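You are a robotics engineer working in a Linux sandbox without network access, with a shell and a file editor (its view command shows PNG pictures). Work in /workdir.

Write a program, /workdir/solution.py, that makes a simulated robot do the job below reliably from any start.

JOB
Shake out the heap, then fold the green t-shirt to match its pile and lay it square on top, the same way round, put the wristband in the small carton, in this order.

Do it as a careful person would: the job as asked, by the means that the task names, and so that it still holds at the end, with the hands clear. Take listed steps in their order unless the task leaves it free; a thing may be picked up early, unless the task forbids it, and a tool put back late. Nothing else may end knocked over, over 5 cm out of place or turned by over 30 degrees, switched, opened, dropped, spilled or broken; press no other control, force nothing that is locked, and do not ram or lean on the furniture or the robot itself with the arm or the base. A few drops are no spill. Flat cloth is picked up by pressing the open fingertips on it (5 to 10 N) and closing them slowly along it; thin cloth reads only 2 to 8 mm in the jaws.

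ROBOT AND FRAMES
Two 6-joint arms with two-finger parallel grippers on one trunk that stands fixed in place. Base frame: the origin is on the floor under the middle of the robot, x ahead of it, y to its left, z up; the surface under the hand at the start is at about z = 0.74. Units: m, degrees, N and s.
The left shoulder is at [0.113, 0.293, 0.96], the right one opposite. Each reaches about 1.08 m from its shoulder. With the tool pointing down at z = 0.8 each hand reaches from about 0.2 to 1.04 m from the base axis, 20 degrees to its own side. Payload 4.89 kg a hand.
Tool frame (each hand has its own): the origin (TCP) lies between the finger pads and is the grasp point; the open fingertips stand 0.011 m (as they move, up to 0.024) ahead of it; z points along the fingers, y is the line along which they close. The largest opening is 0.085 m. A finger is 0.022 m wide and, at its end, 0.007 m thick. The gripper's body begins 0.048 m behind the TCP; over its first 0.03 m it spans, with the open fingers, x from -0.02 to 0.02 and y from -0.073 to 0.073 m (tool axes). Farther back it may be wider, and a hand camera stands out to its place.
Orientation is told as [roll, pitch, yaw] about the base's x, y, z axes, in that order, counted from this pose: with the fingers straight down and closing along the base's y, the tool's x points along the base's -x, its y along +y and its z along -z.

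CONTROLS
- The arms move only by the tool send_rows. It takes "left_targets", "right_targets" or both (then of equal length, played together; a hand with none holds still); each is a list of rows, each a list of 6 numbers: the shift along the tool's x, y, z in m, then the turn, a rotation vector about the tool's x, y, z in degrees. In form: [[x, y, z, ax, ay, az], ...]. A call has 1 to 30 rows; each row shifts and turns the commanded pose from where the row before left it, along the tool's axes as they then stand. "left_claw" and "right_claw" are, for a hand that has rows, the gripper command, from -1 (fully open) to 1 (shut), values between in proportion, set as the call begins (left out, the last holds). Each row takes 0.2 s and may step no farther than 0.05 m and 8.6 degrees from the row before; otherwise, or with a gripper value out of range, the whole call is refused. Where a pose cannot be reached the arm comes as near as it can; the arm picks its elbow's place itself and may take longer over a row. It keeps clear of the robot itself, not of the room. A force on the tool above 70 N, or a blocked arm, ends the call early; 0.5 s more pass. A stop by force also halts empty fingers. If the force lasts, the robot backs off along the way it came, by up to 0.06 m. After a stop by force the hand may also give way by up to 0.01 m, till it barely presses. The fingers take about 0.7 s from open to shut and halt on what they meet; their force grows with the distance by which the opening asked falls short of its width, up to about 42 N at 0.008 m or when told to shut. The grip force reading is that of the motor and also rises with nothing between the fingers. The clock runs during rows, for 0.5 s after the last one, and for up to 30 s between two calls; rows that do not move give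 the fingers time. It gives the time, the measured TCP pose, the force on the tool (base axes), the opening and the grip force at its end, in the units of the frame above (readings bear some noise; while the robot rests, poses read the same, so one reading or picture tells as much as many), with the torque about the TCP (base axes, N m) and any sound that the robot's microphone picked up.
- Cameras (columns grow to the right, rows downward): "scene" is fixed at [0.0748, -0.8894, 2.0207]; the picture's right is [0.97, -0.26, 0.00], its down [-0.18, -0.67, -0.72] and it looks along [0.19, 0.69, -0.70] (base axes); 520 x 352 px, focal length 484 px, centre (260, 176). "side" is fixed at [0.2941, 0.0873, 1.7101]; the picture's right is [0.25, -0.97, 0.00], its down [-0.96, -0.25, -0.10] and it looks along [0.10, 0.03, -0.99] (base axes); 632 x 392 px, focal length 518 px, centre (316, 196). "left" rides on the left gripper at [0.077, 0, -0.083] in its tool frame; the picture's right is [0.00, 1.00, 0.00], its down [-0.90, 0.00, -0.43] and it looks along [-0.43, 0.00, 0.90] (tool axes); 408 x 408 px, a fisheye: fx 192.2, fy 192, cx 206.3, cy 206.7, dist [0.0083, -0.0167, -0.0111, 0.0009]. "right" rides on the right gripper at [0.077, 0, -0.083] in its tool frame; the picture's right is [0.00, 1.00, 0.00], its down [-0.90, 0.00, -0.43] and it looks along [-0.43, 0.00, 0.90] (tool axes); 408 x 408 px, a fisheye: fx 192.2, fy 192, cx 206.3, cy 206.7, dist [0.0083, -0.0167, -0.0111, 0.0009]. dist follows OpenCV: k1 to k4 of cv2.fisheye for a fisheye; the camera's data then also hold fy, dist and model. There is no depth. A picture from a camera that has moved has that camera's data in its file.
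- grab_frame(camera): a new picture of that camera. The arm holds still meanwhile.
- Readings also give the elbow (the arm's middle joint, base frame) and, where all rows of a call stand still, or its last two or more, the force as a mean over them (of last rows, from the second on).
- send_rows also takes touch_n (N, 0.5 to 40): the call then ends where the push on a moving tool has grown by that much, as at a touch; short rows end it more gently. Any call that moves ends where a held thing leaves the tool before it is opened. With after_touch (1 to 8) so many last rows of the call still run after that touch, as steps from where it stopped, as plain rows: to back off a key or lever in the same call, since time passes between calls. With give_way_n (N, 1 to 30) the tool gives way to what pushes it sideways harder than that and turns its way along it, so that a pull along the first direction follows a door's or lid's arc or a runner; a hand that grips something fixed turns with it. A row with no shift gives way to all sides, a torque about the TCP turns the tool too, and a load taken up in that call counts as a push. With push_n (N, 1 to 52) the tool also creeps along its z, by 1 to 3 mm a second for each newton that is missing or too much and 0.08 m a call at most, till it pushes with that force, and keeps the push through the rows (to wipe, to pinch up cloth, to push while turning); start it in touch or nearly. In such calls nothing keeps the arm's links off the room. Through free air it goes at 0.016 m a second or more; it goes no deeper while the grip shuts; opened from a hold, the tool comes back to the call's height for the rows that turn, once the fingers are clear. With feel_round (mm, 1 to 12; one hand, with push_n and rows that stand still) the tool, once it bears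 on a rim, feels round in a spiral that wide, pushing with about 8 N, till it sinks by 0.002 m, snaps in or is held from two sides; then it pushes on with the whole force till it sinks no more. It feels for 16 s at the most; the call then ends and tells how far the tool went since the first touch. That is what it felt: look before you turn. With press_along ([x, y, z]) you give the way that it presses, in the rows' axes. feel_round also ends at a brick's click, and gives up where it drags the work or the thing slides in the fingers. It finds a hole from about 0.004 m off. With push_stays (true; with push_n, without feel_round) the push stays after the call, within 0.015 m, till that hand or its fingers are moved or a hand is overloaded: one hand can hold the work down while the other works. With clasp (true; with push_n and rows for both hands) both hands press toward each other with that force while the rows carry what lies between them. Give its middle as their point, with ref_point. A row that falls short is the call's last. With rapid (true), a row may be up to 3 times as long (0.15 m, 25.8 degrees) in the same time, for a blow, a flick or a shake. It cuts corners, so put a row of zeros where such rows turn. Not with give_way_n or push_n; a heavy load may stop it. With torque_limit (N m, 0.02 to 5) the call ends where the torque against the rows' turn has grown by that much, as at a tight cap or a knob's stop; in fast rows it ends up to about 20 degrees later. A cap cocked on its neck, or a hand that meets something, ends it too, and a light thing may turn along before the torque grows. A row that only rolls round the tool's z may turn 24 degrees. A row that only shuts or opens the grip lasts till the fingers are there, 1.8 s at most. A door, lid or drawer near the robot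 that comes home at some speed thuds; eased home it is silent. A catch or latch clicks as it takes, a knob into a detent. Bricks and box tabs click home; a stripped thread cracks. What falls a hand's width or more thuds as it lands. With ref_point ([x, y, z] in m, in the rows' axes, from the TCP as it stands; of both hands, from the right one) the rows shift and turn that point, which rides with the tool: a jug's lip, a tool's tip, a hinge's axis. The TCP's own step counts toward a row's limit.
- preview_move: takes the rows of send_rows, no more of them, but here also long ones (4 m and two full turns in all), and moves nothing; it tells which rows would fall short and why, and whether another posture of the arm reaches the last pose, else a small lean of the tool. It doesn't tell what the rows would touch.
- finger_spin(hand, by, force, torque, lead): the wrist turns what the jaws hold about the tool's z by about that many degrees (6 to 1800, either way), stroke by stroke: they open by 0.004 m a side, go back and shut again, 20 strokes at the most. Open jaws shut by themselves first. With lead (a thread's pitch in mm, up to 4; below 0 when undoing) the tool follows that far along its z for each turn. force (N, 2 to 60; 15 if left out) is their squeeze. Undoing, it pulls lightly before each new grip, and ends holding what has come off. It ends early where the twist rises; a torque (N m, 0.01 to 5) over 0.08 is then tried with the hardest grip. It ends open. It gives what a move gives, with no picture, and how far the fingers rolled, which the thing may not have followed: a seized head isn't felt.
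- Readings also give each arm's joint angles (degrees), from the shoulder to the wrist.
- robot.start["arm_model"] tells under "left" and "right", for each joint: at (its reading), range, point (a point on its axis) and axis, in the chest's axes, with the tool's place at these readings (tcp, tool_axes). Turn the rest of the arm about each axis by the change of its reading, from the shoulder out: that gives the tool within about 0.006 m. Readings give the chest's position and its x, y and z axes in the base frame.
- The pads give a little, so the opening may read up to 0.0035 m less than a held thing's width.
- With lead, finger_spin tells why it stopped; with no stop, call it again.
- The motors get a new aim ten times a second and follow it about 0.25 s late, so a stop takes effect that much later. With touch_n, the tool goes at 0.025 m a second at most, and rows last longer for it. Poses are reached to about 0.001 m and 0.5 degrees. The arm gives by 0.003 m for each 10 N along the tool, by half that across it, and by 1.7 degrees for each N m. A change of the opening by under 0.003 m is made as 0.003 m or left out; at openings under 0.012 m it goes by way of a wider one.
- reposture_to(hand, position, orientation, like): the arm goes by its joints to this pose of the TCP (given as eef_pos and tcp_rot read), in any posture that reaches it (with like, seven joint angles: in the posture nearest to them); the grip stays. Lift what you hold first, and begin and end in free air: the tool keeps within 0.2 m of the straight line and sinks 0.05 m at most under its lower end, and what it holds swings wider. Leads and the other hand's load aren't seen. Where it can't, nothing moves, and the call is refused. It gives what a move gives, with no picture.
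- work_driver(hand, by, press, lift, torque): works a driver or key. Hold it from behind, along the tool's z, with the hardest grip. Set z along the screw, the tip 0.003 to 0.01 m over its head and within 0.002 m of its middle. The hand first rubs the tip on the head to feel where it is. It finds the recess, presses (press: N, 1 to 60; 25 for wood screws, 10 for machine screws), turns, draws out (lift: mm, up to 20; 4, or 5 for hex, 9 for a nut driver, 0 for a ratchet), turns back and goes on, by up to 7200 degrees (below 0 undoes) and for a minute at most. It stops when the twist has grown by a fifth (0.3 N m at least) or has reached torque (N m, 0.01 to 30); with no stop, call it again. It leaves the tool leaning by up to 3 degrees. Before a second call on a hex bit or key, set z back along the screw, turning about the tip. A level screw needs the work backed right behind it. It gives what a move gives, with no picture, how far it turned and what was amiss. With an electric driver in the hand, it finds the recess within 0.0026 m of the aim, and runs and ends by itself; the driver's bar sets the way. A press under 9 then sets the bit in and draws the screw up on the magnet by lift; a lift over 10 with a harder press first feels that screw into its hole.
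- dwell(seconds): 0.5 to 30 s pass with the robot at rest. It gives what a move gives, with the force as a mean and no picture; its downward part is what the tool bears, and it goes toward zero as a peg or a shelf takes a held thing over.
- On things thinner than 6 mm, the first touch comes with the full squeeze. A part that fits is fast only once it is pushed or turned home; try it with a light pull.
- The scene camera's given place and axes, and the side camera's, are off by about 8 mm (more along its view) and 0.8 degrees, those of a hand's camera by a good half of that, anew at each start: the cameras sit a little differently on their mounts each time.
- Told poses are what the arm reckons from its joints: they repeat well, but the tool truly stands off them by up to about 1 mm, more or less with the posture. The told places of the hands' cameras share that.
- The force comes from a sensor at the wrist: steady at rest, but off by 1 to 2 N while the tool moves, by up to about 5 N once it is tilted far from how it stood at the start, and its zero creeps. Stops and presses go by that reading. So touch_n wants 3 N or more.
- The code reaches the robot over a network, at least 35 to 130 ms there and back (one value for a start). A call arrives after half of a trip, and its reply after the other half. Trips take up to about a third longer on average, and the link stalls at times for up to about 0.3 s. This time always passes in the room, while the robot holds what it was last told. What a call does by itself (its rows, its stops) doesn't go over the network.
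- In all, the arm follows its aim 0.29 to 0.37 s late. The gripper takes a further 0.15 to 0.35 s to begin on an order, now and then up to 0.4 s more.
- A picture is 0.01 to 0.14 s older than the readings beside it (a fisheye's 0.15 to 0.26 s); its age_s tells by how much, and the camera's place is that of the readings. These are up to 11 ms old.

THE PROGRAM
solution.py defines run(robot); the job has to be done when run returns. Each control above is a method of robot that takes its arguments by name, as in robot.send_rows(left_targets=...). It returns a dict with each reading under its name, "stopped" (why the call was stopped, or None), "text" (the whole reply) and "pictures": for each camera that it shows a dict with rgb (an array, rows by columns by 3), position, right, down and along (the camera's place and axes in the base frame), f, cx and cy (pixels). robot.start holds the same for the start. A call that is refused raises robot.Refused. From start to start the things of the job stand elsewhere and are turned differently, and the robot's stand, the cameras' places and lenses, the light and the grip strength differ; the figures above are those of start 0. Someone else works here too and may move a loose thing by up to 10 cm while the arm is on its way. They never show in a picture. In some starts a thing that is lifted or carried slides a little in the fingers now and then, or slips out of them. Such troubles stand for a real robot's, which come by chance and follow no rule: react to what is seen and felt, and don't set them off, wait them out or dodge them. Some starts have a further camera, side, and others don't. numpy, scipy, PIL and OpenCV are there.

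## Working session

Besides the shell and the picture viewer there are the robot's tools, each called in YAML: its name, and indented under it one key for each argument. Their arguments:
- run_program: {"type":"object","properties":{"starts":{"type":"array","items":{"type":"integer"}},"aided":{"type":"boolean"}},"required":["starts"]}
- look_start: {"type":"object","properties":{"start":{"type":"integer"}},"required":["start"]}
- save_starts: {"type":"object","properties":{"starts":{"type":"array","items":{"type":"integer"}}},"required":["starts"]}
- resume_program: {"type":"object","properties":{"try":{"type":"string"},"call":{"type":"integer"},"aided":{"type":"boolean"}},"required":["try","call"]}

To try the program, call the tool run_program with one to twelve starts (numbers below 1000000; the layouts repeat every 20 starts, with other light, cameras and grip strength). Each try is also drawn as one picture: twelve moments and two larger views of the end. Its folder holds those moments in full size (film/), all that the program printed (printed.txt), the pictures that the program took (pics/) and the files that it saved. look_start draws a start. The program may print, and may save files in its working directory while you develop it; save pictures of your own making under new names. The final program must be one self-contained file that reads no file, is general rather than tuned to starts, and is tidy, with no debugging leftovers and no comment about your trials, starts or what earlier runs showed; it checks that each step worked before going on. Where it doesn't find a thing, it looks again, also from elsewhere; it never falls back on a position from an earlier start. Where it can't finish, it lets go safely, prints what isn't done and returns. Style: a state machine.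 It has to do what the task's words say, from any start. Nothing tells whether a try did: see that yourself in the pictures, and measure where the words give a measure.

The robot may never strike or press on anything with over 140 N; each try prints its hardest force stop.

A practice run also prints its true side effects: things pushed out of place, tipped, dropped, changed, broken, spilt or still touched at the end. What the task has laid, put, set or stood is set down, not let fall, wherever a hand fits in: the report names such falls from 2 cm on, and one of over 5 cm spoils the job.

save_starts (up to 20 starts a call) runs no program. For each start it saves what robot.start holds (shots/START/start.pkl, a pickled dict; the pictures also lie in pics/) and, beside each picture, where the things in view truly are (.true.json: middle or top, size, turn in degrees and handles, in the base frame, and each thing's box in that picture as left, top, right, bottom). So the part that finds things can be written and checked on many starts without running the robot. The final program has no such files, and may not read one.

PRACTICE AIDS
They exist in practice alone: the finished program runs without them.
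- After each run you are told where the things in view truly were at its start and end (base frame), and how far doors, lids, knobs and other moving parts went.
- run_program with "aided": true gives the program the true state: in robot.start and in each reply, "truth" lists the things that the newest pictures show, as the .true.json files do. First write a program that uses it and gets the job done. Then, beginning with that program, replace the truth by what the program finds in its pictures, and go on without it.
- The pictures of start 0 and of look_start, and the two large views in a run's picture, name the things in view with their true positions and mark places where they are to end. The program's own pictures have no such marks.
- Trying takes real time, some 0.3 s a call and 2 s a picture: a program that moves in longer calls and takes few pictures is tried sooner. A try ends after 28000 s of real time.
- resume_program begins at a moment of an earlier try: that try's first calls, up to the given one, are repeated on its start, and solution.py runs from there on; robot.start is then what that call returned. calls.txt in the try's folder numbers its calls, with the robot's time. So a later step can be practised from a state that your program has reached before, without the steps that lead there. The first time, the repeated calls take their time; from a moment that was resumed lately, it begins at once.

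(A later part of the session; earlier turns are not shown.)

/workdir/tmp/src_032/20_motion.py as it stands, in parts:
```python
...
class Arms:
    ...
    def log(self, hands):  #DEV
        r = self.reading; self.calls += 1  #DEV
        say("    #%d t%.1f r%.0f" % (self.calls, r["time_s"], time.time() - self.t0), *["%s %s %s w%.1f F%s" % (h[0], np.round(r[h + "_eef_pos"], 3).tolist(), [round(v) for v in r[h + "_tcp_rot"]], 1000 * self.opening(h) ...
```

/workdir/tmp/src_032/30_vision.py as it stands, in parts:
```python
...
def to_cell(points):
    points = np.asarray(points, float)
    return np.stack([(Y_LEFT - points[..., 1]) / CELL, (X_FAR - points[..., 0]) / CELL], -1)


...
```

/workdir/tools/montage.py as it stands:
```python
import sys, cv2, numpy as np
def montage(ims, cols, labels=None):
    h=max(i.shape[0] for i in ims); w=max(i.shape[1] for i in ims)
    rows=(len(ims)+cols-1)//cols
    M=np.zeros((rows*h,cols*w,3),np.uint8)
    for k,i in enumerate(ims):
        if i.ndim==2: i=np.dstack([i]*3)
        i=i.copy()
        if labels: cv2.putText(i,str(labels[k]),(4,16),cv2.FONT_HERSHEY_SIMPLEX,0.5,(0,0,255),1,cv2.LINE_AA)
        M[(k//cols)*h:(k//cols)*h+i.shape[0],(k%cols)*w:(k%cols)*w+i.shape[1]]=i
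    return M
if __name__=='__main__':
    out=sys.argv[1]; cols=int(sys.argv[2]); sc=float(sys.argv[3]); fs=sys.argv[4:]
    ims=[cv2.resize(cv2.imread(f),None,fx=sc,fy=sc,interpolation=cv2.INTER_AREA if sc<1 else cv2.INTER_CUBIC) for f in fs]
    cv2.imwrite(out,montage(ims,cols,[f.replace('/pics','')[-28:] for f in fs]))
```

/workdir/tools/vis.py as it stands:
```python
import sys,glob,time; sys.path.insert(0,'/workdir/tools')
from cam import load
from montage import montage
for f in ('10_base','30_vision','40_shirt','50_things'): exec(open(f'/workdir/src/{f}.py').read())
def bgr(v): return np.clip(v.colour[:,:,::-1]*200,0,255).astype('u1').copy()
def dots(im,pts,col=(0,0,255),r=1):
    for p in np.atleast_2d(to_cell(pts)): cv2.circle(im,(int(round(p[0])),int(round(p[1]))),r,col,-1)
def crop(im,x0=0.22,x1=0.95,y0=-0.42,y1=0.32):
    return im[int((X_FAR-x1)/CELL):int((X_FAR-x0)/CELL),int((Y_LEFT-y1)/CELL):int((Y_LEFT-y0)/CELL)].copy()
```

run_program:
  starts: [100,101,104,105,106,108,110,111,113,114,116,117]
  aided: true

```text
start 100: the program ran to its end; ended at 299 s after 165 calls; force stops 0; side effects: none; picture: runs/032_start100/film.png
truly, at the start (base frame, m): green t-shirt middle [0.455, -0.018, 0.777], its own corners (two of the hem, then the upper outer ends) [[0.443, 0.05, 0.742], [0.473, 0.005, 0.742], [0.465, -0.129, 0.741], [0.392, -0.004, 0.745]], the middle of its top edge [0.448, -0.052, 0.797], 16% lying open; wristband middle [0.353, 0.311, 0.765], turned -90.0 degrees; band carton top [0.466, 0.366, 0.744], turned -90.0 degrees; small carton middle [0.466, 0.366, 0.765], turned -90.0 degrees
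truly, at the end (base frame, m): green t-shirt middle [0.436, -0.453, 0.797], its own corners (two of the hem, then the upper outer ends) [[0.51, -0.442, 0.789], [0.53, -0.489, 0.789], [0.429, -0.481, 0.805], [0.496, -0.463, 0.8]], the middle of its top edge [0.563, -0.485, 0.78], 27% lying open; wristband middle [0.46, 0.368, 0.769], turned -90.0 degrees; band carton top [0.466, 0.366, 0.744], turned -90.0 degrees; folded green t-shirt middle [0.444, -0.455, 0.771], turned -98.0 degrees; folded green t-shirt middle [0.454, -0.459, 0.75], turned -101.0 degrees
Done.

start 101: the program ran to its end; ended at 427 s after 221 calls; force stops 0; side effects: none; picture: runs/032_start101/film.png
truly, at the start (base frame, m): green t-shirt middle [0.455, -0.018, 0.777], its own corners (two of the hem, then the upper outer ends) [[0.443, 0.05, 0.742], [0.473, 0.005, 0.742], [0.465, -0.129, 0.741], [0.392, -0.004, 0.745]], the middle of its top edge [0.448, -0.052, 0.797], 16% lying open; wristband middle [0.364, 0.278, 0.765], turned -113.0 degrees; band carton top [0.516, 0.341, 0.744], turned -110.0 degrees; small carton middle [0.516, 0.341, 0.765], turned -110.0 degrees
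truly, at the end (base frame, m): green t-shirt middle [0.646, -0.086, 0.748], its own corners (two of the hem, then the upper outer ends) [[0.71, 0.173, 0.76], [0.656, 0.011, 0.742], [0.745, -0.32, 0.756], [0.421, 0.022, 0.747]], the middle of its top edge [0.53, -0.243, 0.75], 64% lying open; wristband middle [0.364, 0.278, 0.765], turned -113.0 degrees; band carton top [0.516, 0.341, 0.744], turned -110.0 degrees; folded green t-shirt middle [0.425, -0.43, 0.771], turned -76.0 degrees; folded green t-shirt middle [0.435, -0.417, 0.75], turned -78.0 degrees
Not done: shaking out the heap; folding the t-shirt; laying it on its pile; putting the wristband in the carton

start 104: the program ran to its end; ended at 496 s after 243 calls; force stops 0; side effects: none; picture: runs/032_start104/film.png
truly, at the start (base frame, m): green t-shirt middle [0.455, -0.018, 0.777], its own corners (two of the hem, then the upper outer ends) [[0.443, 0.05, 0.742], [0.473, 0.005, 0.742], [0.465, -0.129, 0.741], [0.392, -0.004, 0.745]], the middle of its top edge [0.448, -0.052, 0.797], 16% lying open; wristband middle [0.363, 0.336, 0.765], turned -88.0 degrees; band carton top [0.49, 0.327, 0.744], turned -83.0 degrees; small carton middle [0.49, 0.327, 0.765], turned -83.0 degrees
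truly, at the end (base frame, m): green t-shirt middle [0.383, -0.45, 0.798], its own corners (two of the hem, then the upper outer ends) [[0.477, -0.414, 0.79], [0.458, -0.492, 0.791], [0.438, -0.414, 0.792], [0.435, -0.478, 0.816]], the middle of its top edge [0.515, -0.468, 0.783], 27% lying open; wristband middle [0.363, 0.336, 0.765], turned -88.0 degrees; band carton top [0.49, 0.327, 0.744], turned -83.0 degrees; folded green t-shirt middle [0.399, -0.444, 0.771], turned -91.0 degrees; folded green t-shirt middle [0.408, -0.441, 0.75], turned -93.0 degrees
Not done: laying it on its pile; putting the wristband in the carton

start 105: the program ran to its end; ended at 504 s after 260 calls; force stops 1, the hardest at 70 N; side effects: none; picture: runs/032_start105/film.png
truly, at the start (base frame, m): green t-shirt middle [0.405, -0.018, 0.777], its own corners (two of the hem, then the upper outer ends) [[0.393, 0.05, 0.742], [0.423, 0.005, 0.742], [0.415, -0.129, 0.741], [0.342, -0.004, 0.745]], the middle of its top edge [0.398, -0.052, 0.797], 16% lying open; wristband middle [0.314, 0.281, 0.765], turned -94.0 degrees; band carton top [0.472, 0.359, 0.744], turned -110.0 degrees; small carton middle [0.472, 0.359, 0.765], turned -110.0 degrees
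truly, at the end (base frame, m): green t-shirt middle [0.353, -0.459, 0.795], its own corners (two of the hem, then the upper outer ends) [[0.44, -0.421, 0.797], [0.453, -0.496, 0.786], [0.408, -0.421, 0.791], [0.408, -0.463, 0.795]], the middle of its top edge [0.482, -0.46, 0.783], 28% lying open; wristband middle [0.47, 0.364, 0.769], turned -115.0 degrees; band carton top [0.472, 0.359, 0.744], turned -110.0 degrees; folded green t-shirt middle [0.364, -0.449, 0.771], turned -83.0 degrees; folded green t-shirt middle [0.375, -0.437, 0.75], turned -86.0 degrees
fold_side: stopped in row 9 (right hand): the force on the tool passed its limit at 70 N (the readings are from after the stop); the commanded pose is now the measured one
Done.

start 106: the program ran to its end; ended at 225 s after 131 calls; force stops 0; side effects: none; picture: runs/032_start106/film.png
truly, at the start (base frame, m): green t-shirt middle [0.456, -0.04, 0.775], its own corners (two of the hem, then the upper outer ends) [[0.537, -0.044, 0.742], [0.461, -0.063, 0.741], [0.439, 0.058, 0.741], [0.517, -0.113, 0.743]], the middle of its top edge [0.365, 0.013, 0.741], 17% lying open; wristband middle [0.317, 0.339, 0.765], turned -106.0 degrees; band carton top [0.454, 0.364, 0.744], turned -90.0 degrees; small carton middle [0.454, 0.364, 0.765], turned -90.0 degrees
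truly, at the end (base frame, m): green t-shirt middle [0.41, -0.459, 0.795], its own corners (two of the hem, then the upper outer ends) [[0.497, -0.404, 0.786], [0.521, -0.515, 0.787], [0.457, -0.426, 0.79], [0.473, -0.494, 0.802]], the middle of its top edge [0.538, -0.457, 0.782], 28% lying open; wristband middle [0.446, 0.363, 0.769], turned -108.0 degrees; band carton top [0.454, 0.364, 0.744], turned -90.0 degrees; folded green t-shirt middle [0.411, -0.452, 0.771], turned -83.0 degrees; folded green t-shirt middle [0.423, -0.443, 0.75], turned -86.0 degrees
Done.

start 108: the program ran to its end; ended at 446 s after 210 calls; force stops 0; side effects: none; picture: runs/032_start108/film.png
truly, at the start (base frame, m): green t-shirt middle [0.455, -0.018, 0.777], its own corners (two of the hem, then the upper outer ends) [[0.443, 0.05, 0.742], [0.473, 0.005, 0.742], [0.465, -0.129, 0.741], [0.392, -0.004, 0.745]], the middle of its top edge [0.448, -0.052, 0.797], 16% lying open; wristband middle [0.342, 0.277, 0.765], turned -105.0 degrees; band carton top [0.484, 0.363, 0.744], turned -71.0 degrees; small carton middle [0.484, 0.363, 0.765], turned -71.0 degrees
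truly, at the end (base frame, m): green t-shirt middle [0.594, -0.075, 0.764], its own corners (two of the hem, then the upper outer ends) [[0.464, -0.173, 0.746], [0.565, -0.113, 0.741], [0.673, 0.004, 0.749], [0.576, 0.004, 0.763]], the middle of its top edge [0.642, -0.051, 0.794], 19% lying open; wristband middle [0.342, 0.277, 0.765], turned -105.0 degrees; band carton top [0.484, 0.363, 0.744], turned -71.0 degrees; folded green t-shirt middle [0.402, -0.455, 0.771], turned -93.0 degrees; folded green t-shirt middle [0.412, -0.454, 0.75], turned -96.0 degrees
pull_apart: stopped in row 16 (right hand): the held thing left the tool; the commanded pose is now the measured one
Not done: shaking out the heap; folding the t-shirt; laying it on its pile; putting the wristband in the carton

start 110: the program ran to its end; ended at 410 s after 210 calls; force stops 0; side effects: none; picture: runs/032_start110/film.png
truly, at the start (base frame, m): green t-shirt middle [0.474, -0.02, 0.775], its own corners (two of the hem, then the upper outer ends) [[0.393, -0.015, 0.742], [0.469, 0.003, 0.741], [0.491, -0.118, 0.741], [0.413, 0.053, 0.743]], the middle of its top edge [0.565, -0.073, 0.741], 17% lying open; wristband middle [0.32, 0.301, 0.765], turned -91.0 degrees; band carton top [0.501, 0.356, 0.744], turned -61.0 degrees; small carton middle [0.501, 0.356, 0.765], turned -61.0 degrees
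truly, at the end (base frame, m): green t-shirt middle [0.653, -0.096, 0.746], its own corners (two of the hem, then the upper outer ends) [[0.772, -0.364, 0.746], [0.595, -0.16, 0.743], [0.776, 0.177, 0.748], [0.43, -0.211, 0.741]], the middle of its top edge [0.521, 0.055, 0.744], 67% lying open; wristband middle [0.32, 0.301, 0.765], turned -91.0 degrees; band carton top [0.501, 0.356, 0.744], turned -61.0 degrees; folded green t-shirt middle [0.411, -0.462, 0.771], turned -84.0 degrees; folded green t-shirt middle [0.423, -0.452, 0.75], turned -86.0 degrees
Not done: shaking out the heap; folding the t-shirt; laying it on its pile; putting the wristband in the carton

start 111: the program ran to its end; ended at 412 s after 211 calls; force stops 0; side effects: none; picture: runs/032_start111/film.png
truly, at the start (base frame, m): green t-shirt middle [0.456, -0.04, 0.775], its own corners (two of the hem, then the upper outer ends) [[0.537, -0.045, 0.742], [0.461, -0.063, 0.741], [0.439, 0.058, 0.741], [0.517, -0.113, 0.743]], the middle of its top edge [0.365, 0.013, 0.741], 17% lying open; wristband middle [0.339, 0.307, 0.765], turned -69.0 degrees; band carton top [0.515, 0.293, 0.744], turned -86.0 degrees; small carton middle [0.515, 0.293, 0.765], turned -86.0 degrees
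truly, at the end (base frame, m): green t-shirt middle [0.633, -0.104, 0.745], its own corners (two of the hem, then the upper outer ends) [[0.402, 0.082, 0.742], [0.399, -0.237, 0.753], [0.749, -0.369, 0.756], [0.757, 0.148, 0.741]], the middle of its top edge [0.681, -0.122, 0.742], 78% lying open; wristband middle [0.339, 0.307, 0.765], turned -69.0 degrees; band carton top [0.515, 0.293, 0.744], turned -86.0 degrees; folded green t-shirt middle [0.404, -0.451, 0.771], turned -91.0 degrees; folded green t-shirt middle [0.413, -0.449, 0.75], turned -94.0 degrees
Not done: shaking out the heap; folding the t-shirt; laying it on its pile; putting the wristband in the carton

start 113: the program ran to its end; ended at 406 s after 220 calls; force stops 0; side effects: none; picture: runs/032_start113/film.png
truly, at the start (base frame, m): green t-shirt middle [0.505, 0.082, 0.777], its own corners (two of the hem, then the upper outer ends) [[0.493, 0.15, 0.742], [0.523, 0.105, 0.742], [0.515, -0.029, 0.741], [0.442, 0.096, 0.745]], the middle of its top edge [0.498, 0.048, 0.797], 16% lying open; wristband middle [0.38, 0.408, 0.765], turned -78.0 degrees; band carton top [0.533, 0.443, 0.744], turned -75.0 degrees; small carton middle [0.533, 0.443, 0.765], turned -75.0 degrees
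truly, at the end (base frame, m): green t-shirt middle [0.56, 0.084, 0.745], its own corners (two of the hem, then the upper outer ends) [[0.813, 0.144, 0.75], [0.752, -0.135, 0.748], [0.368, -0.127, 0.748], [0.582, 0.196, 0.754]], the middle of its top edge [0.361, 0.153, 0.743], 84% lying open; wristband middle [0.38, 0.408, 0.765], turned -78.0 degrees; band carton top [0.533, 0.443, 0.744], turned -75.0 degrees; folded green t-shirt middle [0.447, -0.336, 0.771], turned -94.0 degrees; folded green t-shirt middle [0.456, -0.336, 0.75], turned -96.0 degrees
fold_side: an arm fell short
Not done: shaking out the heap; folding the t-shirt; laying it on its pile; putting the wristband in the carton

start 114: the program ran to its end; ended at 426 s after 208 calls; force stops 0; side effects: none; picture: runs/032_start114/film.png
truly, at the start (base frame, m): green t-shirt middle [0.475, -0.042, 0.777], its own corners (two of the hem, then the upper outer ends) [[0.487, -0.11, 0.742], [0.457, -0.065, 0.742], [0.465, 0.069, 0.741], [0.538, -0.056, 0.745]], the middle of its top edge [0.482, -0.008, 0.797], 16% lying open; wristband middle [0.321, 0.315, 0.765], turned -97.0 degrees; band carton top [0.482, 0.329, 0.744], turned -65.0 degrees; small carton middle [0.482, 0.329, 0.765], turned -65.0 degrees
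truly, at the end (base frame, m): green t-shirt middle [0.451, 0.018, 0.747], its own corners (two of the hem, then the upper outer ends) [[0.658, 0.213, 0.742], [0.35, 0.132, 0.753], [0.435, -0.242, 0.741], [0.403, 0.225, 0.751]], the middle of its top edge [0.298, -0.033, 0.742], 58% lying open; wristband middle [0.321, 0.315, 0.765], turned -97.0 degrees; band carton top [0.482, 0.329, 0.744], turned -65.0 degrees; folded green t-shirt middle [0.439, -0.42, 0.771], turned -97.0 degrees; folded green t-shirt middle [0.449, -0.424, 0.75], turned -100.0 degrees
Not done: shaking out the heap; folding the t-shirt; laying it on its pile; putting the wristband in the carton

start 116: the program ran to its end; ended at 407 s after 201 calls; force stops 0; side effects: none; picture: runs/032_start116/film.png
truly, at the start (base frame, m): green t-shirt middle [0.474, -0.02, 0.775], its own corners (two of the hem, then the upper outer ends) [[0.393, -0.015, 0.742], [0.469, 0.003, 0.741], [0.491, -0.118, 0.741], [0.413, 0.053, 0.743]], the middle of its top edge [0.565, -0.073, 0.741], 17% lying open; wristband middle [0.319, 0.338, 0.765], turned -73.0 degrees; band carton top [0.495, 0.312, 0.744], turned -104.0 degrees; small carton middle [0.495, 0.312, 0.765], turned -104.0 degrees
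truly, at the end (base frame, m): green t-shirt middle [0.658, -0.026, 0.747], its own corners (two of the hem, then the upper outer ends) [[0.78, -0.306, 0.755], [0.498, -0.201, 0.757], [0.518, 0.158, 0.742], [0.599, -0.04, 0.753]], the middle of its top edge [0.737, 0.19, 0.742], 64% lying open; wristband middle [0.319, 0.338, 0.765], turned -73.0 degrees; band carton top [0.495, 0.312, 0.744], turned -104.0 degrees; folded green t-shirt middle [0.419, -0.432, 0.771], turned -74.0 degrees; folded green t-shirt middle [0.429, -0.419, 0.75], turned -76.0 degrees
Not done: shaking out the heap; folding the t-shirt; laying it on its pile; putting the wristband in the carton

start 117: the program ran to its end; ended at 503 s after 262 calls; force stops 0; side effects: none; picture: runs/032_start117/film.png
truly, at the start (base frame, m): green t-shirt middle [0.406, -0.04, 0.775], its own corners (two of the hem, then the upper outer ends) [[0.487, -0.045, 0.742], [0.411, -0.063, 0.741], [0.389, 0.058, 0.741], [0.467, -0.113, 0.743]], the middle of its top edge [0.315, 0.013, 0.741], 17% lying open; wristband middle [0.319, 0.274, 0.765], turned -84.0 degrees; band carton top [0.432, 0.293, 0.744], turned -81.0 degrees; small carton middle [0.432, 0.293, 0.765], turned -81.0 degrees
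truly, at the end (base frame, m): green t-shirt middle [0.31, -0.445, 0.798], its own corners (two of the hem, then the upper outer ends) [[0.406, -0.436, 0.789], [0.401, -0.487, 0.79], [0.356, -0.409, 0.797], [0.335, -0.47, 0.803]], the middle of its top edge [0.434, -0.468, 0.783], 25% lying open; wristband middle [0.319, 0.274, 0.765], turned -84.0 degrees; band carton top [0.433, 0.291, 0.744], turned -82.0 degrees; folded green t-shirt middle [0.349, -0.435, 0.771], turned -88.0 degrees; folded green t-shirt middle [0.358, -0.429, 0.75], turned -91.0 degrees
Not done: laying it on its pile; putting the wristband in the carton
```

```bash
cd /workdir && for s in 100 101 104 105 106 108 110 111 113 114 116 117; do echo "--- $s: $(grep -E '^(==|SETBACK)' runs/032_start$s/log.txt | awk '{ if ($1=="SETBACK") printf "[!] "; else if ($2!="assess") printf "%s@%d ", substr($2,1,6), $4 }')"; done; grep -H -E "^(TRUE|beyond|package|sticks|SETBACK)" runs/032_*/log.txt | cut -c10-250; cat tmp/t11.py
```

```text
--- 100: survey@0 shake@13 pull_a@29 shake@50 pull_a@67 shake@87 pull_a@103 shake@123 pull_a@141 spread@161 fold_s@187 fold_s@204 fold_h@219 stack@237 inspec@266 take_b@266 put_ba@281 
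--- 101: survey@0 shake@16 shake@37 pull_a@53 spread@74 fold_s@101 fold_s@119 fold_h@135 stack@153 inspec@181 unstac@181 shake@205 pull_a@222 shake@242 pull_a@265 shake@283 pull_a@299 shake@317 pull_a@335 shake@354 pull_a@371 shake@390 pull_a@406 shake@426 
--- 104: survey@0 shake@15 pull_a@32 shake@52 pull_a@72 shake@93 pull_a@110 shake@130 pull_a@147 shake@169 pull_a@185 shake@204 pull_a@221 shake@242 pull_a@261 spread@280 spread@309 shake@338 pull_a@354 spread@375 fold_s@405 fold_s@424 fold_h@446 stack@464 inspec@494 unstac@494 
--- 105: survey@0 shake@15 pull_a@32 shake@51 pull_a@68 shake@87 pull_a@105 shake@124 pull_a@142 shake@165 pull_a@183 shake@204 pull_a@221 spread@241 fold_s@269 fold_s@287 [!] spread@293 shake@321 pull_a@340 spread@361 fold_s@390 fold_s@408 fold_h@424 stack@442 inspec@470 take_b@470 put_ba@486 
--- 106: survey@0 shake@13 pull_a@31 shake@50 pull_a@68 spread@87 fold_s@114 fold_s@131 fold_h@148 stack@164 inspec@192 take_b@192 put_ba@208 
--- 108: survey@0 shake@14 pull_a@32 spread@57 fold_s@85 fold_s@106 fold_h@123 stack@140 inspec@170 unstac@170 shake@193 pull_a@215 spread@239 fold_s@268 fold_s@287 fold_h@313 stack@331 inspec@359 unstac@359 shake@386 pull_a@407 [!] shake@444 
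--- 110: survey@0 shake@15 shake@36 pull_a@53 spread@71 spread@99 shake@127 pull_a@143 shake@162 pull_a@179 shake@198 pull_a@216 spread@237 fold_s@265 fold_s@284 fold_h@300 stack@317 inspec@346 unstac@346 shake@371 pull_a@389 shake@408 
--- 111: survey@0 shake@15 shake@42 pull_a@60 shake@79 pull_a@96 shake@117 pull_a@133 shake@153 pull_a@171 spread@191 fold_s@229 fold_s@247 fold_h@270 stack@289 inspec@317 unstac@317 shake@340 pull_a@357 shake@375 pull_a@392 shake@410 
--- 113: survey@0 shake@14 shake@36 pull_a@53 spread@74 fold_s@102 fold_s@119 [!] shake@133 pull_a@152 shake@172 pull_a@188 shake@207 shake@230 pull_a@247 shake@265 pull_a@281 shake@300 pull_a@316 shake@335 pull_a@352 spread@374 shake@405 
--- 114: survey@0 shake@14 pull_a@30 spread@53 spread@81 fold_s@110 fold_s@127 fold_h@147 stack@164 inspec@193 unstac@193 shake@218 pull_a@235 shake@259 pull_a@276 shake@296 pull_a@313 shake@330 pull_a@346 spread@370 spread@399 shake@424 
--- 116: survey@0 shake@16 pull_a@35 shake@56 pull_a@72 shake@91 pull_a@109 shake@130 pull_a@149 shake@169 pull_a@188 shake@208 pull_a@226 shake@248 pull_a@267 shake@289 pull_a@306 shake@325 pull_a@344 shake@364 pull_a@382 shake@405 
--- 117: survey@0 shake@14 shake@34 pull_a@51 spread@71 fold_s@98 fold_s@115 fold_h@134 stack@152 inspec@179 unstac@179 shake@202 pull_a@218 shake@246 pull_a@262 shake@280 pull_a@297 shake@316 pull_a@333 shake@352 pull_a@371 spread@392 fold_s@419 fold_s@439 fold_h@458 stack@475 inspec@502 unstac@502 
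start100/log.txt:package [ 0.426 -0.028] -1.4 [0.208 0.232] 0.906
start100/log.txt:sticks [0.006 0.002 0.006 0.006]
start100/log.txt:beyond l f r n [-0.007  0.006 -0.006  0.009] sticks [0.002 0.007 0.001 0.003] print 997 [-0.002 -0.024]
start100/log.txt:TRUE pile [0.444, -0.455, 0.771] -8.0 centre [1, -8] corners [[-90, -117], [-104, 118], [86, 112], [91, -113]] neck [-13, 122] z 0.797 0.827 0.78 own [[22, 64], [-22, 90], [-28, -11], [-1, 53]]
start101/log.txt:package [ 0.413 -0.055] -1.1 [0.21  0.236] 0.91
start101/log.txt:sticks [0.003 0.003 0.001 0.011]
start101/log.txt:beyond l f r n [-0.    -0.005 -0.006  0.02 ] sticks [0.005 0.003 0.002 0.004] print 993 [ 0.008 -0.048]
start101/log.txt:TRUE pile [0.425, -0.43, 0.771] 14.0 centre [0, -17] corners [[91, -123], [-93, -122], [-86, 106], [100, 89]] neck [-4, 108] z 0.797 0.824 0.783 own [[24, 63], [-34, 79], [32, 30], [-21, 22]]
start104/log.txt:package [ 0.412 -0.049] 4.8 [0.2   0.239] 0.917
start104/log.txt:sticks [0.002 0.001 0.003 0.01 ]
start104/log.txt:beyond l f r n [-0.008 -0.002  0.     0.021] sticks [0.002 0.01  0.002 0.003] print 934 [-0.006 -0.039]
start104/log.txt:TRUE pile [0.399, -0.444, 0.771] -1.0 centre [-6, -16] corners [[-95, -126], [-96, 107], [79, 112], [88, -112]] neck [-22, 116] z 0.798 0.829 0.783 own [[31, 77], [-47, 60], [31, 38], [-33, 37]]
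start105/log.txt:SETBACK stopped in row 9 (right hand): the force on the tool passed its limit at 70 N (the readings are from after the stop); the commanded pose is now the measured one
start105/log.txt:package [ 0.409 -0.043] 1.6 [0.217 0.234] 0.911
start105/log.txt:sticks [0.003 0.001 0.004 0.01 ]
start105/log.txt:beyond l f r n [-0.008  0.     0.014  0.017] sticks [0.003 0.005 0.004 0.004] print 1025 [-0.017 -0.04 ]
start105/log.txt:TRUE pile [0.364, -0.449, 0.771] 7.0 centre [-9, -12] corners [[97, -108], [-91, -132], [-116, 100], [78, 109]] neck [-25, 116] z 0.795 0.82 0.783 own [[19, 79], [-57, 83], [22, 47], [-19, 42]]
start106/log.txt:package [ 0.419 -0.055] -0.5 [0.216 0.236] 0.925
start106/log.txt:sticks [0.004 0.001 0.004 0.01 ]
start106/log.txt:beyond l f r n [-0.007  0.009  0.014  0.004] sticks [0.002 0.006 0.007 0.003] print 1025 [ 0.004 -0.03 ]
start106/log.txt:TRUE pile [0.411, -0.452, 0.771] 7.0 centre [-7, -2] corners [[101, -100], [-91, -111], [-120, 107], [79, 122]] neck [-20, 125] z 0.795 0.816 0.782 own [[37, 91], [-76, 102], [20, 49], [-49, 56]]
start108/log.txt:package [ 0.425 -0.029] -2.8 [0.229 0.239] 0.922
start108/log.txt:sticks [0.003 0.001 0.005 0.009]
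start108/log.txt:beyond l f r n [ 0.006 -0.003  0.004  0.03 ] sticks [0.005 0.006 0.004 0.004] print 1045 [ 0.001 -0.036]
start108/log.txt:TRUE pile [0.403, -0.455, 0.771] -3.0 centre [2, -21] corners [[-100, -130], [-90, 104], [104, 105], [104, -123]] neck [1, 110] z 0.796 0.817 0.783 own [[39, 43], [-46, 52], [20, 42], [-18, 36]]
start108/log.txt:package [ 0.419 -0.078] -2.4 [0.217 0.245] 0.907
start108/log.txt:sticks [0.005 0.001 0.007 0.007]
start108/log.txt:beyond l f r n [-0.006  0.009 -0.004  0.026] sticks [0.002 0.01  0.001 0.004] print 1028 [ 0.013 -0.031]
start108/log.txt:TRUE pile [0.403, -0.455, 0.771] -3.0 centre [-1, -19] corners [[-90, -127], [-108, 103], [91, 120], [97, -123]] neck [0, 119] z 0.797 0.821 0.783 own [[17, 47], [-52, 47], [3, 43], [-19, 34]]
start108/log.txt:SETBACK stopped in row 16 (right hand): the held thing left the tool; the commanded pose is now the measured one
start110/log.txt:package [ 0.415 -0.016] 0.8 [0.224 0.247] 0.882
start110/log.txt:sticks [0.007 0.001 0.005 0.014]
start110/log.txt:beyond l f r n [0.    0.008 0.002 0.028] sticks [0.005 0.002 0.004 0.004] print 1130 [-0.003 -0.04 ]
start110/log.txt:TRUE pile [0.411, -0.462, 0.771] 6.0 centre [-1, -25] corners [[99, -128], [-92, -145], [-111, 104], [99, 98]] neck [-14, 129] z 0.794 0.816 0.783 own [[21, 49], [-37, 28], [41, 39], [-33, 44]]
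start111/log.txt:package [ 0.397 -0.079] 5.3 [0.2   0.243] 0.935
start111/log.txt:sticks [0.003 0.001 0.002 0.012]
start111/log.txt:beyond l f r n [-0.01  -0.005 -0.004  0.033] sticks [0.    0.006 0.002 0.003] print 1158 [-0.009 -0.072]
start111/log.txt:TRUE pile [0.404, -0.451, 0.771] -1.0 centre [-10, -33] corners [[-93, -141], [-103, 73], [72, 77], [90, -125]] neck [-14, 86] z 0.796 0.821 0.79 own [[2, 83], [-47, 79], [-16, 2], [-41, -5]]
start113/log.txt:SETBACK an arm fell short
start114/log.txt:package [ 0.416 -0.046] 5.9 [0.212 0.244] 0.91
start114/log.txt:sticks [0.003 0.002 0.004 0.011]
start114/log.txt:beyond l f r n [-0.008  0.008  0.005  0.02 ] sticks [0.004 0.009 0.001 0.002] print 1090 [-0.012 -0.034]
start114/log.txt:TRUE pile [0.439, -0.42, 0.771] -7.0 centre [-6, -15] corners [[-95, -131], [-105, 114], [80, 114], [99, -112]] neck [-32, 120] z 0.796 0.816 0.783 own [[29, 69], [-48, 58], [-5, 39], [-47, 36]]
start117/log.txt:package [ 0.414 -0.073] 1.5 [0.226 0.236] 0.918
start117/log.txt:sticks [0.002 0.001 0.004 0.008]
start117/log.txt:beyond l f r n [-0.007 -0.005  0.001  0.041] sticks [0.006 0.002 0.    0.014] print 995 [-0.01  -0.062]
start117/log.txt:TRUE pile [0.349, -0.433, 0.771] 2.0 centre [-4, -29] corners [[-97, -133], [-85, 106], [79, 89], [100, -129]] neck [-25, 104] z 0.796 0.823 0.783 own [[19, 68], [-15, 66], [-5, 10], [-25, -5]]
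start117/log.txt:package [ 0.403 -0.055] 0.7 [0.208 0.236] 0.925
start117/log.txt:sticks [0.003 0.005 0.003 0.004]
start117/log.txt:beyond l f r n [-0.009 -0.004  0.005  0.05 ] sticks [0.002 0.002 0.006 0.017] print 919 [-0.013 -0.068]
start117/log.txt:TRUE pile [0.349, -0.435, 0.771] 2.0 centre [-9, -39] corners [[-80, -151], [-92, 88], [66, 83], [98, -122]] neck [-36, 84] z 0.798 0.831 0.783 own [[-3, 57], [-54, 50], [26, 8], [-34, -15]]
exec(open('/workdir/tools/vis.py').read())
import re,pickle,os,json
run=sys.argv[1]; ims=[];lab=[]
for d in sorted(glob.glob(f'runs/{run}_*'),key=lambda d:int(d.split('start')[1])):
    if len(sys.argv)>2 and d.split('start')[1] not in sys.argv[2:]: continue
    for f in sorted(glob.glob(d+'/v*a.png')):
        im=cv2.imread(f); ims.append(cv2.resize(im[:,60:-40],None,fx=0.55,fy=0.55,interpolation=cv2.INTER_AREA)); lab.append(d.split('start')[1]+' '+f.split('/')[-1][:-4])
cv2.imwrite('tmp/m.png',montage(ims,9,lab)); print(len(ims))
```

```bash
cd /workdir && python tmp/t11.py 032 116 104 101 105 100 && cat tmp/t20.py
```

```text
52
# transitions: what each hand held in pull_apart, and what assess made of it
import sys,glob,re,numpy as np
for d in sorted(glob.glob(f'/workdir/runs/{sys.argv[1]}_*'),key=lambda d:int(d.split('start')[1])):
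    L=open(d+'/log.txt').read().split('\n')
    blocks=[];cur=None
    for l in L:
        if l.startswith('=='): cur=[l]; blocks.append(cur)
        elif cur is not None: cur.append(l)
    print(d.split('/')[-1])
    for k,b in enumerate(blocks):
        name=b[0].split()[1]
        if name!='assess': continue
        prev=blocks[k-1]; pn=prev[0].split()[1]; nxt=blocks[k+1][0].split()[1] if k+1<len(blocks) else '-'
        T=[l for l in b if l.strip().startswith('truth')]
        a=[l for l in b if l.startswith('assess')]; f=[l for l in b if l.startswith('flat?')]
        if not a: continue
        t=eval(T[0].strip()[6:]) if T else {}
        held=''
        if pn in('pull_apart','shake') and 'own_corners' in t:
            m=[l for l in prev if l.startswith('    #')][-2]
            for h in 'rl':
                g=re.search(h+r' (\[[^\]]*\])',m)
                if g:
                    p=np.array(eval(g.group(1)))[:2]; c=np.array(t['own_corners'])[:,:2]; dd=np.linalg.norm(c-p,axis=1)
                    held+=' %s:%s(%2d)'%(h,['H0','H1','S1','S0'][dd.argmin()],100*dd.min())
        line=[l for l in blocks[k-1 if pn=='shake' else k-2] if l.startswith('line')] if pn in('pull_apart','shake') else []
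        print('  %-10s %-18s %-10s open %.2f | %s -> %s %s'%(pn,held,line[0] if line else '',t.get('lies_open',0),a[0][7:].replace('costs ','').replace('face_up ',''),nxt,f[0] if f else ''))
```

View /workdir/tmp/m.png

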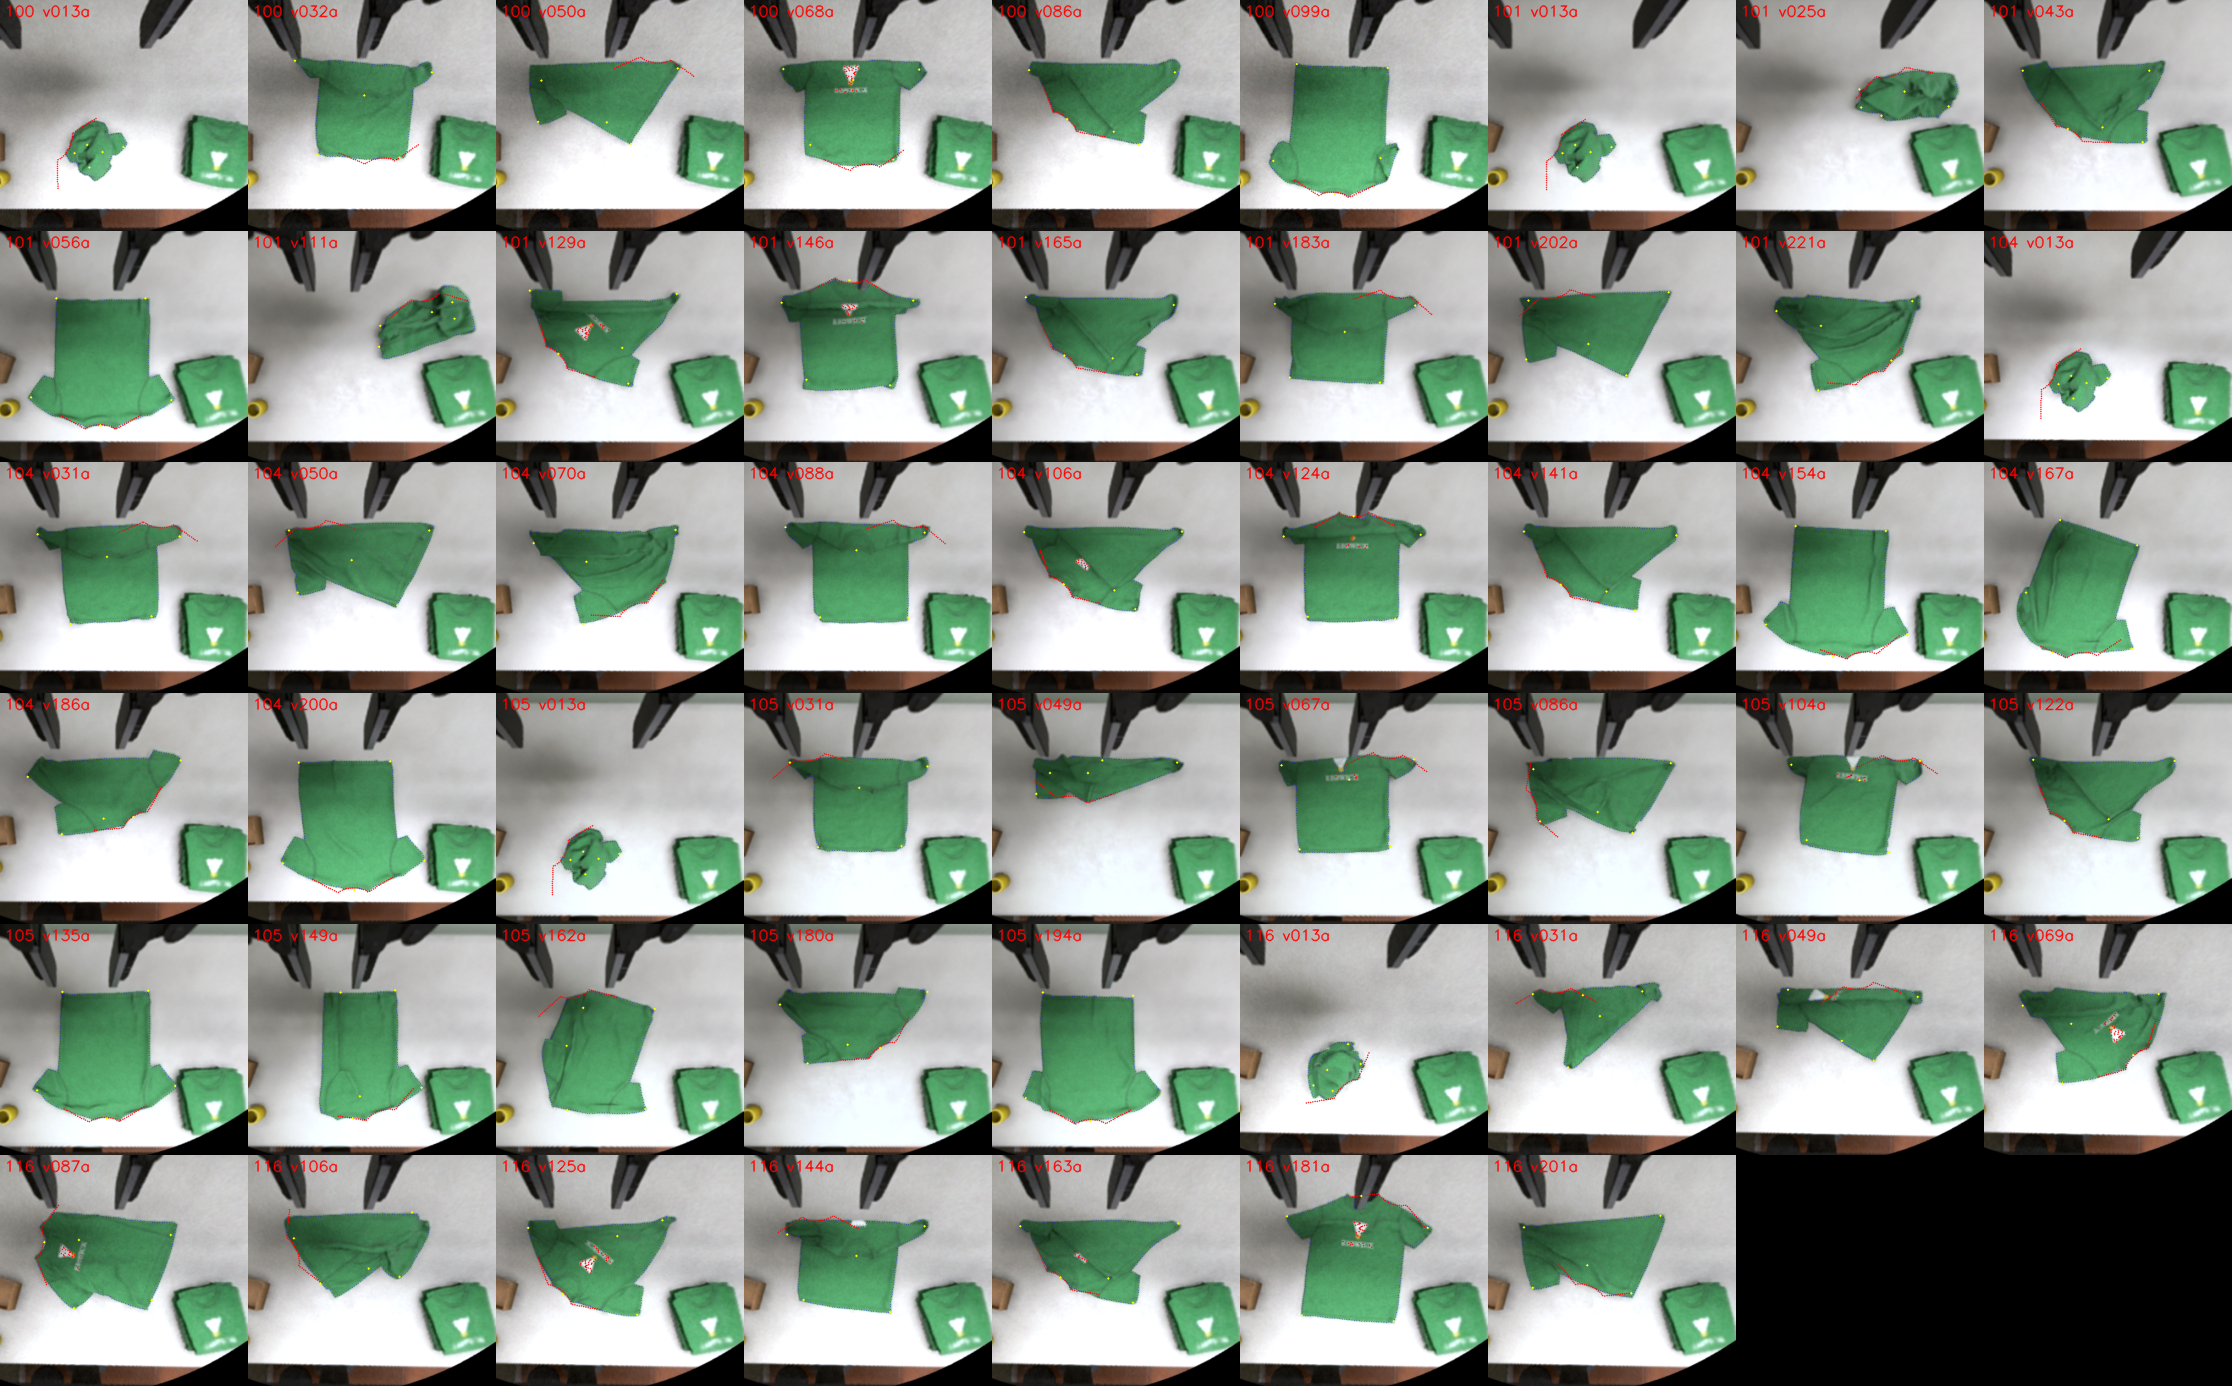

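```bash
cd /workdir && cat > tmp/t25.py <<'E'
# compact transitions with truth
import sys,glob,re,numpy as np
from collections import Counter
N=['H0','H1','S1','S0','N']; C=Counter()
for run in sys.argv[1:]:
  for d in sorted(glob.glob(f'/workdir/runs/{run}_*'),key=lambda d:int(d.split('start')[1])):
    L=open(d+'/log.txt').read().split('\n'); blocks=[];cur=None
    for l in L:
        if l.startswith('=='): cur=[l]; blocks.append(cur)
        elif cur is not None: cur.append(l)
    out=[]
    for k,b in enumerate(blocks):
        if b[0].split()[1]!='assess': continue
        prev=blocks[k-1]; pn=prev[0].split()[1]; nxt=blocks[k+1][0].split()[1] if k+1<len(blocks) else '-'
        T=[l for l in b if l.strip().startswith('truth')]; a=[l for l in b if l.startswith('assess')]
        if not a or not T: continue
        t=eval(T[0].strip()[6:]); s=pn[:4]
        if pn=='pull_apart' and 'own_corners' in t:
            m=[l for l in prev if l.startswith('    #')][-2]; s=''
            for h in 'rl':
                g=re.search(h+r' (\[[^\]]*\])',m)
                if g:
                    p=np.array(eval(g.group(1)))[:2]; c=np.array(t['own_corners']+[t['neck']])[:,:2]; dd=np.linalg.norm(c-p,axis=1); s+=N[dd.argmin()]+('~' if dd.min()>0.07 else '')
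            C[s.replace('~',''),nxt]+=1
        out.append(s+('^' if 'True' in a[0] else '')+('>SPR' if nxt=='spread' else '>FOLD' if nxt=='fold_side' else ''))
    print(d.split('/')[-1][:3],d.split('start')[1],' '.join(out))
for k in sorted(C): print(k,C[k])
E
python tmp/t25.py 022 032
```

```text
022 2 surv shak H1S0 H0N S1H0~ S0S1 H0S1^ S1~H0>SPR spre>FOLD unst
022 3 surv S1H0>SPR spre>FOLD unst H0~H1~ shak H0S1^ S1H0 S0S1 H1N S0S1
022 4 surv NH1 S0H1^ H1N S0H1~>SPR spre S0~H1>SPR spre^ H1N~ S0H1~ S0H1^ H1N^
022 5 surv S1S0 H1S0>SPR spre>FOLD fold H1S0 NH1 S0~H1^ shak NH1 S0H1>SPR spre^
022 7 surv shak S1H0>SPR spre>FOLD unst H0S1^ S1H0>SPR spre>FOLD
022 8 surv S1H0>SPR spre>FOLD fold>SPR spre H1S0>SPR spre>SPR spre S1S0 H1S0>SPR spre>FOLD fold H1N
022 9 surv S0~S1 H1S0>SPR spre>FOLD
022 12 surv S1H0>SPR spre>SPR spre H1S0>SPR spre>FOLD fold H0S1^ S1H0>SPR spre>FOLD fold shak S1H0
022 15 surv shak S1H0>SPR spre>FOLD stac shak shak shak shak shak shak shak shak shak shak shak shak shak shak
022 17 surv S0S1^ shak S0H1^ H1S0>SPR spre>FOLD fold H1S0>SPR spre H1S0>SPR spre H1S0>SPR spre
022 18 surv S1S0 H0N S1S0^ H0S1^ S1H0>SPR spre>FOLD unst H1~N H0N
022 19 surv S0~S1 H1S0>SPR spre>FOLD fold>SPR spre H1S0>SPR spre>FOLD fold>SPR spre H1S0~>SPR spre>FOLD fold>SPR spre
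032 100 surv S1S0 H0N S1S0^ H1S0>SPR spre>FOLD
032 101 surv shak H1S0>SPR spre>FOLD unst H0S1^ S1S0^ H1S0 S1S0 H0N S1H0
032 104 surv S1S0 H0N S1H0 S0S1 H0S1^ S1S0^ H1S0>SPR spre>SPR spre S1H0~>SPR spre>FOLD
032 105 surv S1S0 H0N~ S1S0^ H0N S1S0^ H1S0>SPR spre>FOLD fold>SPR spre S1H0>SPR spre>FOLD
032 106 surv S0H1^ H1S0>SPR spre>FOLD
032 108 surv S1H0>SPR spre>FOLD unst H1S0>SPR spre>FOLD unst N
032 110 surv shak S1H0>SPR spre>SPR spre S1S0 H0N S1H0>SPR spre>FOLD unst H0S1^
032 111 surv shak H1N S0S1 H0S1^ S1H0>SPR spre>FOLD unst H0N S1S0^
032 113 surv shak H1S0>SPR spre>FOLD fold H1N S0H1~^ shak NH1~^ H1S0 S1S0 H1S0>SPR spre
032 114 surv S1H0>SPR spre>SPR spre>FOLD unst H0N^ S1S0^ H0N S1H0>SPR spre>SPR spre
032 116 surv S0S1 H1N S0H1^ H1N^ N~H1 H0S1^ S0S1 H0S1^ S1S0^ H0N
032 117 surv shak H1S0>SPR spre>FOLD unst H0N S1H0~ S0S1 H0S1^ S1H0>SPR spre>FOLD
('H0H1', 'shake') 1
('H0N', 'shake') 14
('H0S1', 'shake') 12
('H1N', 'shake') 10
('H1S0', 'shake') 4
('H1S0', 'spread') 21
('N', 'shake') 1
('NH1', 'shake') 5
('S0H1', 'shake') 8
('S0H1', 'spread') 3
('S0S1', 'shake') 11
('S1H0', 'shake') 6
('S1H0', 'spread') 18
('S1S0', 'shake') 18
```

```bash
cd /workdir && cat > tmp/t26.py <<'E'
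exec(open('/workdir/tools/vis.py').read())
import re
run=sys.argv[1]; ims=[];lab=[]; N=['H0','H1','S1','S0','N']
for d in sorted(glob.glob(f'runs/{run}_*'),key=lambda d:int(d.split('start')[1])):
    if len(sys.argv)>2 and d.split('start')[1] not in sys.argv[2:]: continue
    L=open(d+'/log.txt').read().split('\n')
    for k,l in enumerate(L):
        if l.startswith('line') and float(l.split()[1])>0.41:
            t=eval(L[k-1].strip()[6:]); n=int(re.search(r'#(\d+)',L[k-2]).group(1))+2
            im=cv2.imread(d+'/v%03d.png'%n)
            if 'own_corners' not in t: continue
            for p,nm in zip(t['own_corners']+[t['neck']],N):
                c=to_cell(p[:2])-[140,70]; cv2.putText(im,nm,(int(c[0])+3,int(c[1])-3),0,0.4,(0,0,255),1)
            ims.append(im[90:270,130:500]); lab.append(d.split('start')[1]+' %d %s'%(n,l.split()[1]))
cv2.imwrite('tmp/m.png',montage(ims[:54],6,lab[:54])); print(len(ims))
E
python tmp/t26.py 032
```

```text
70
```

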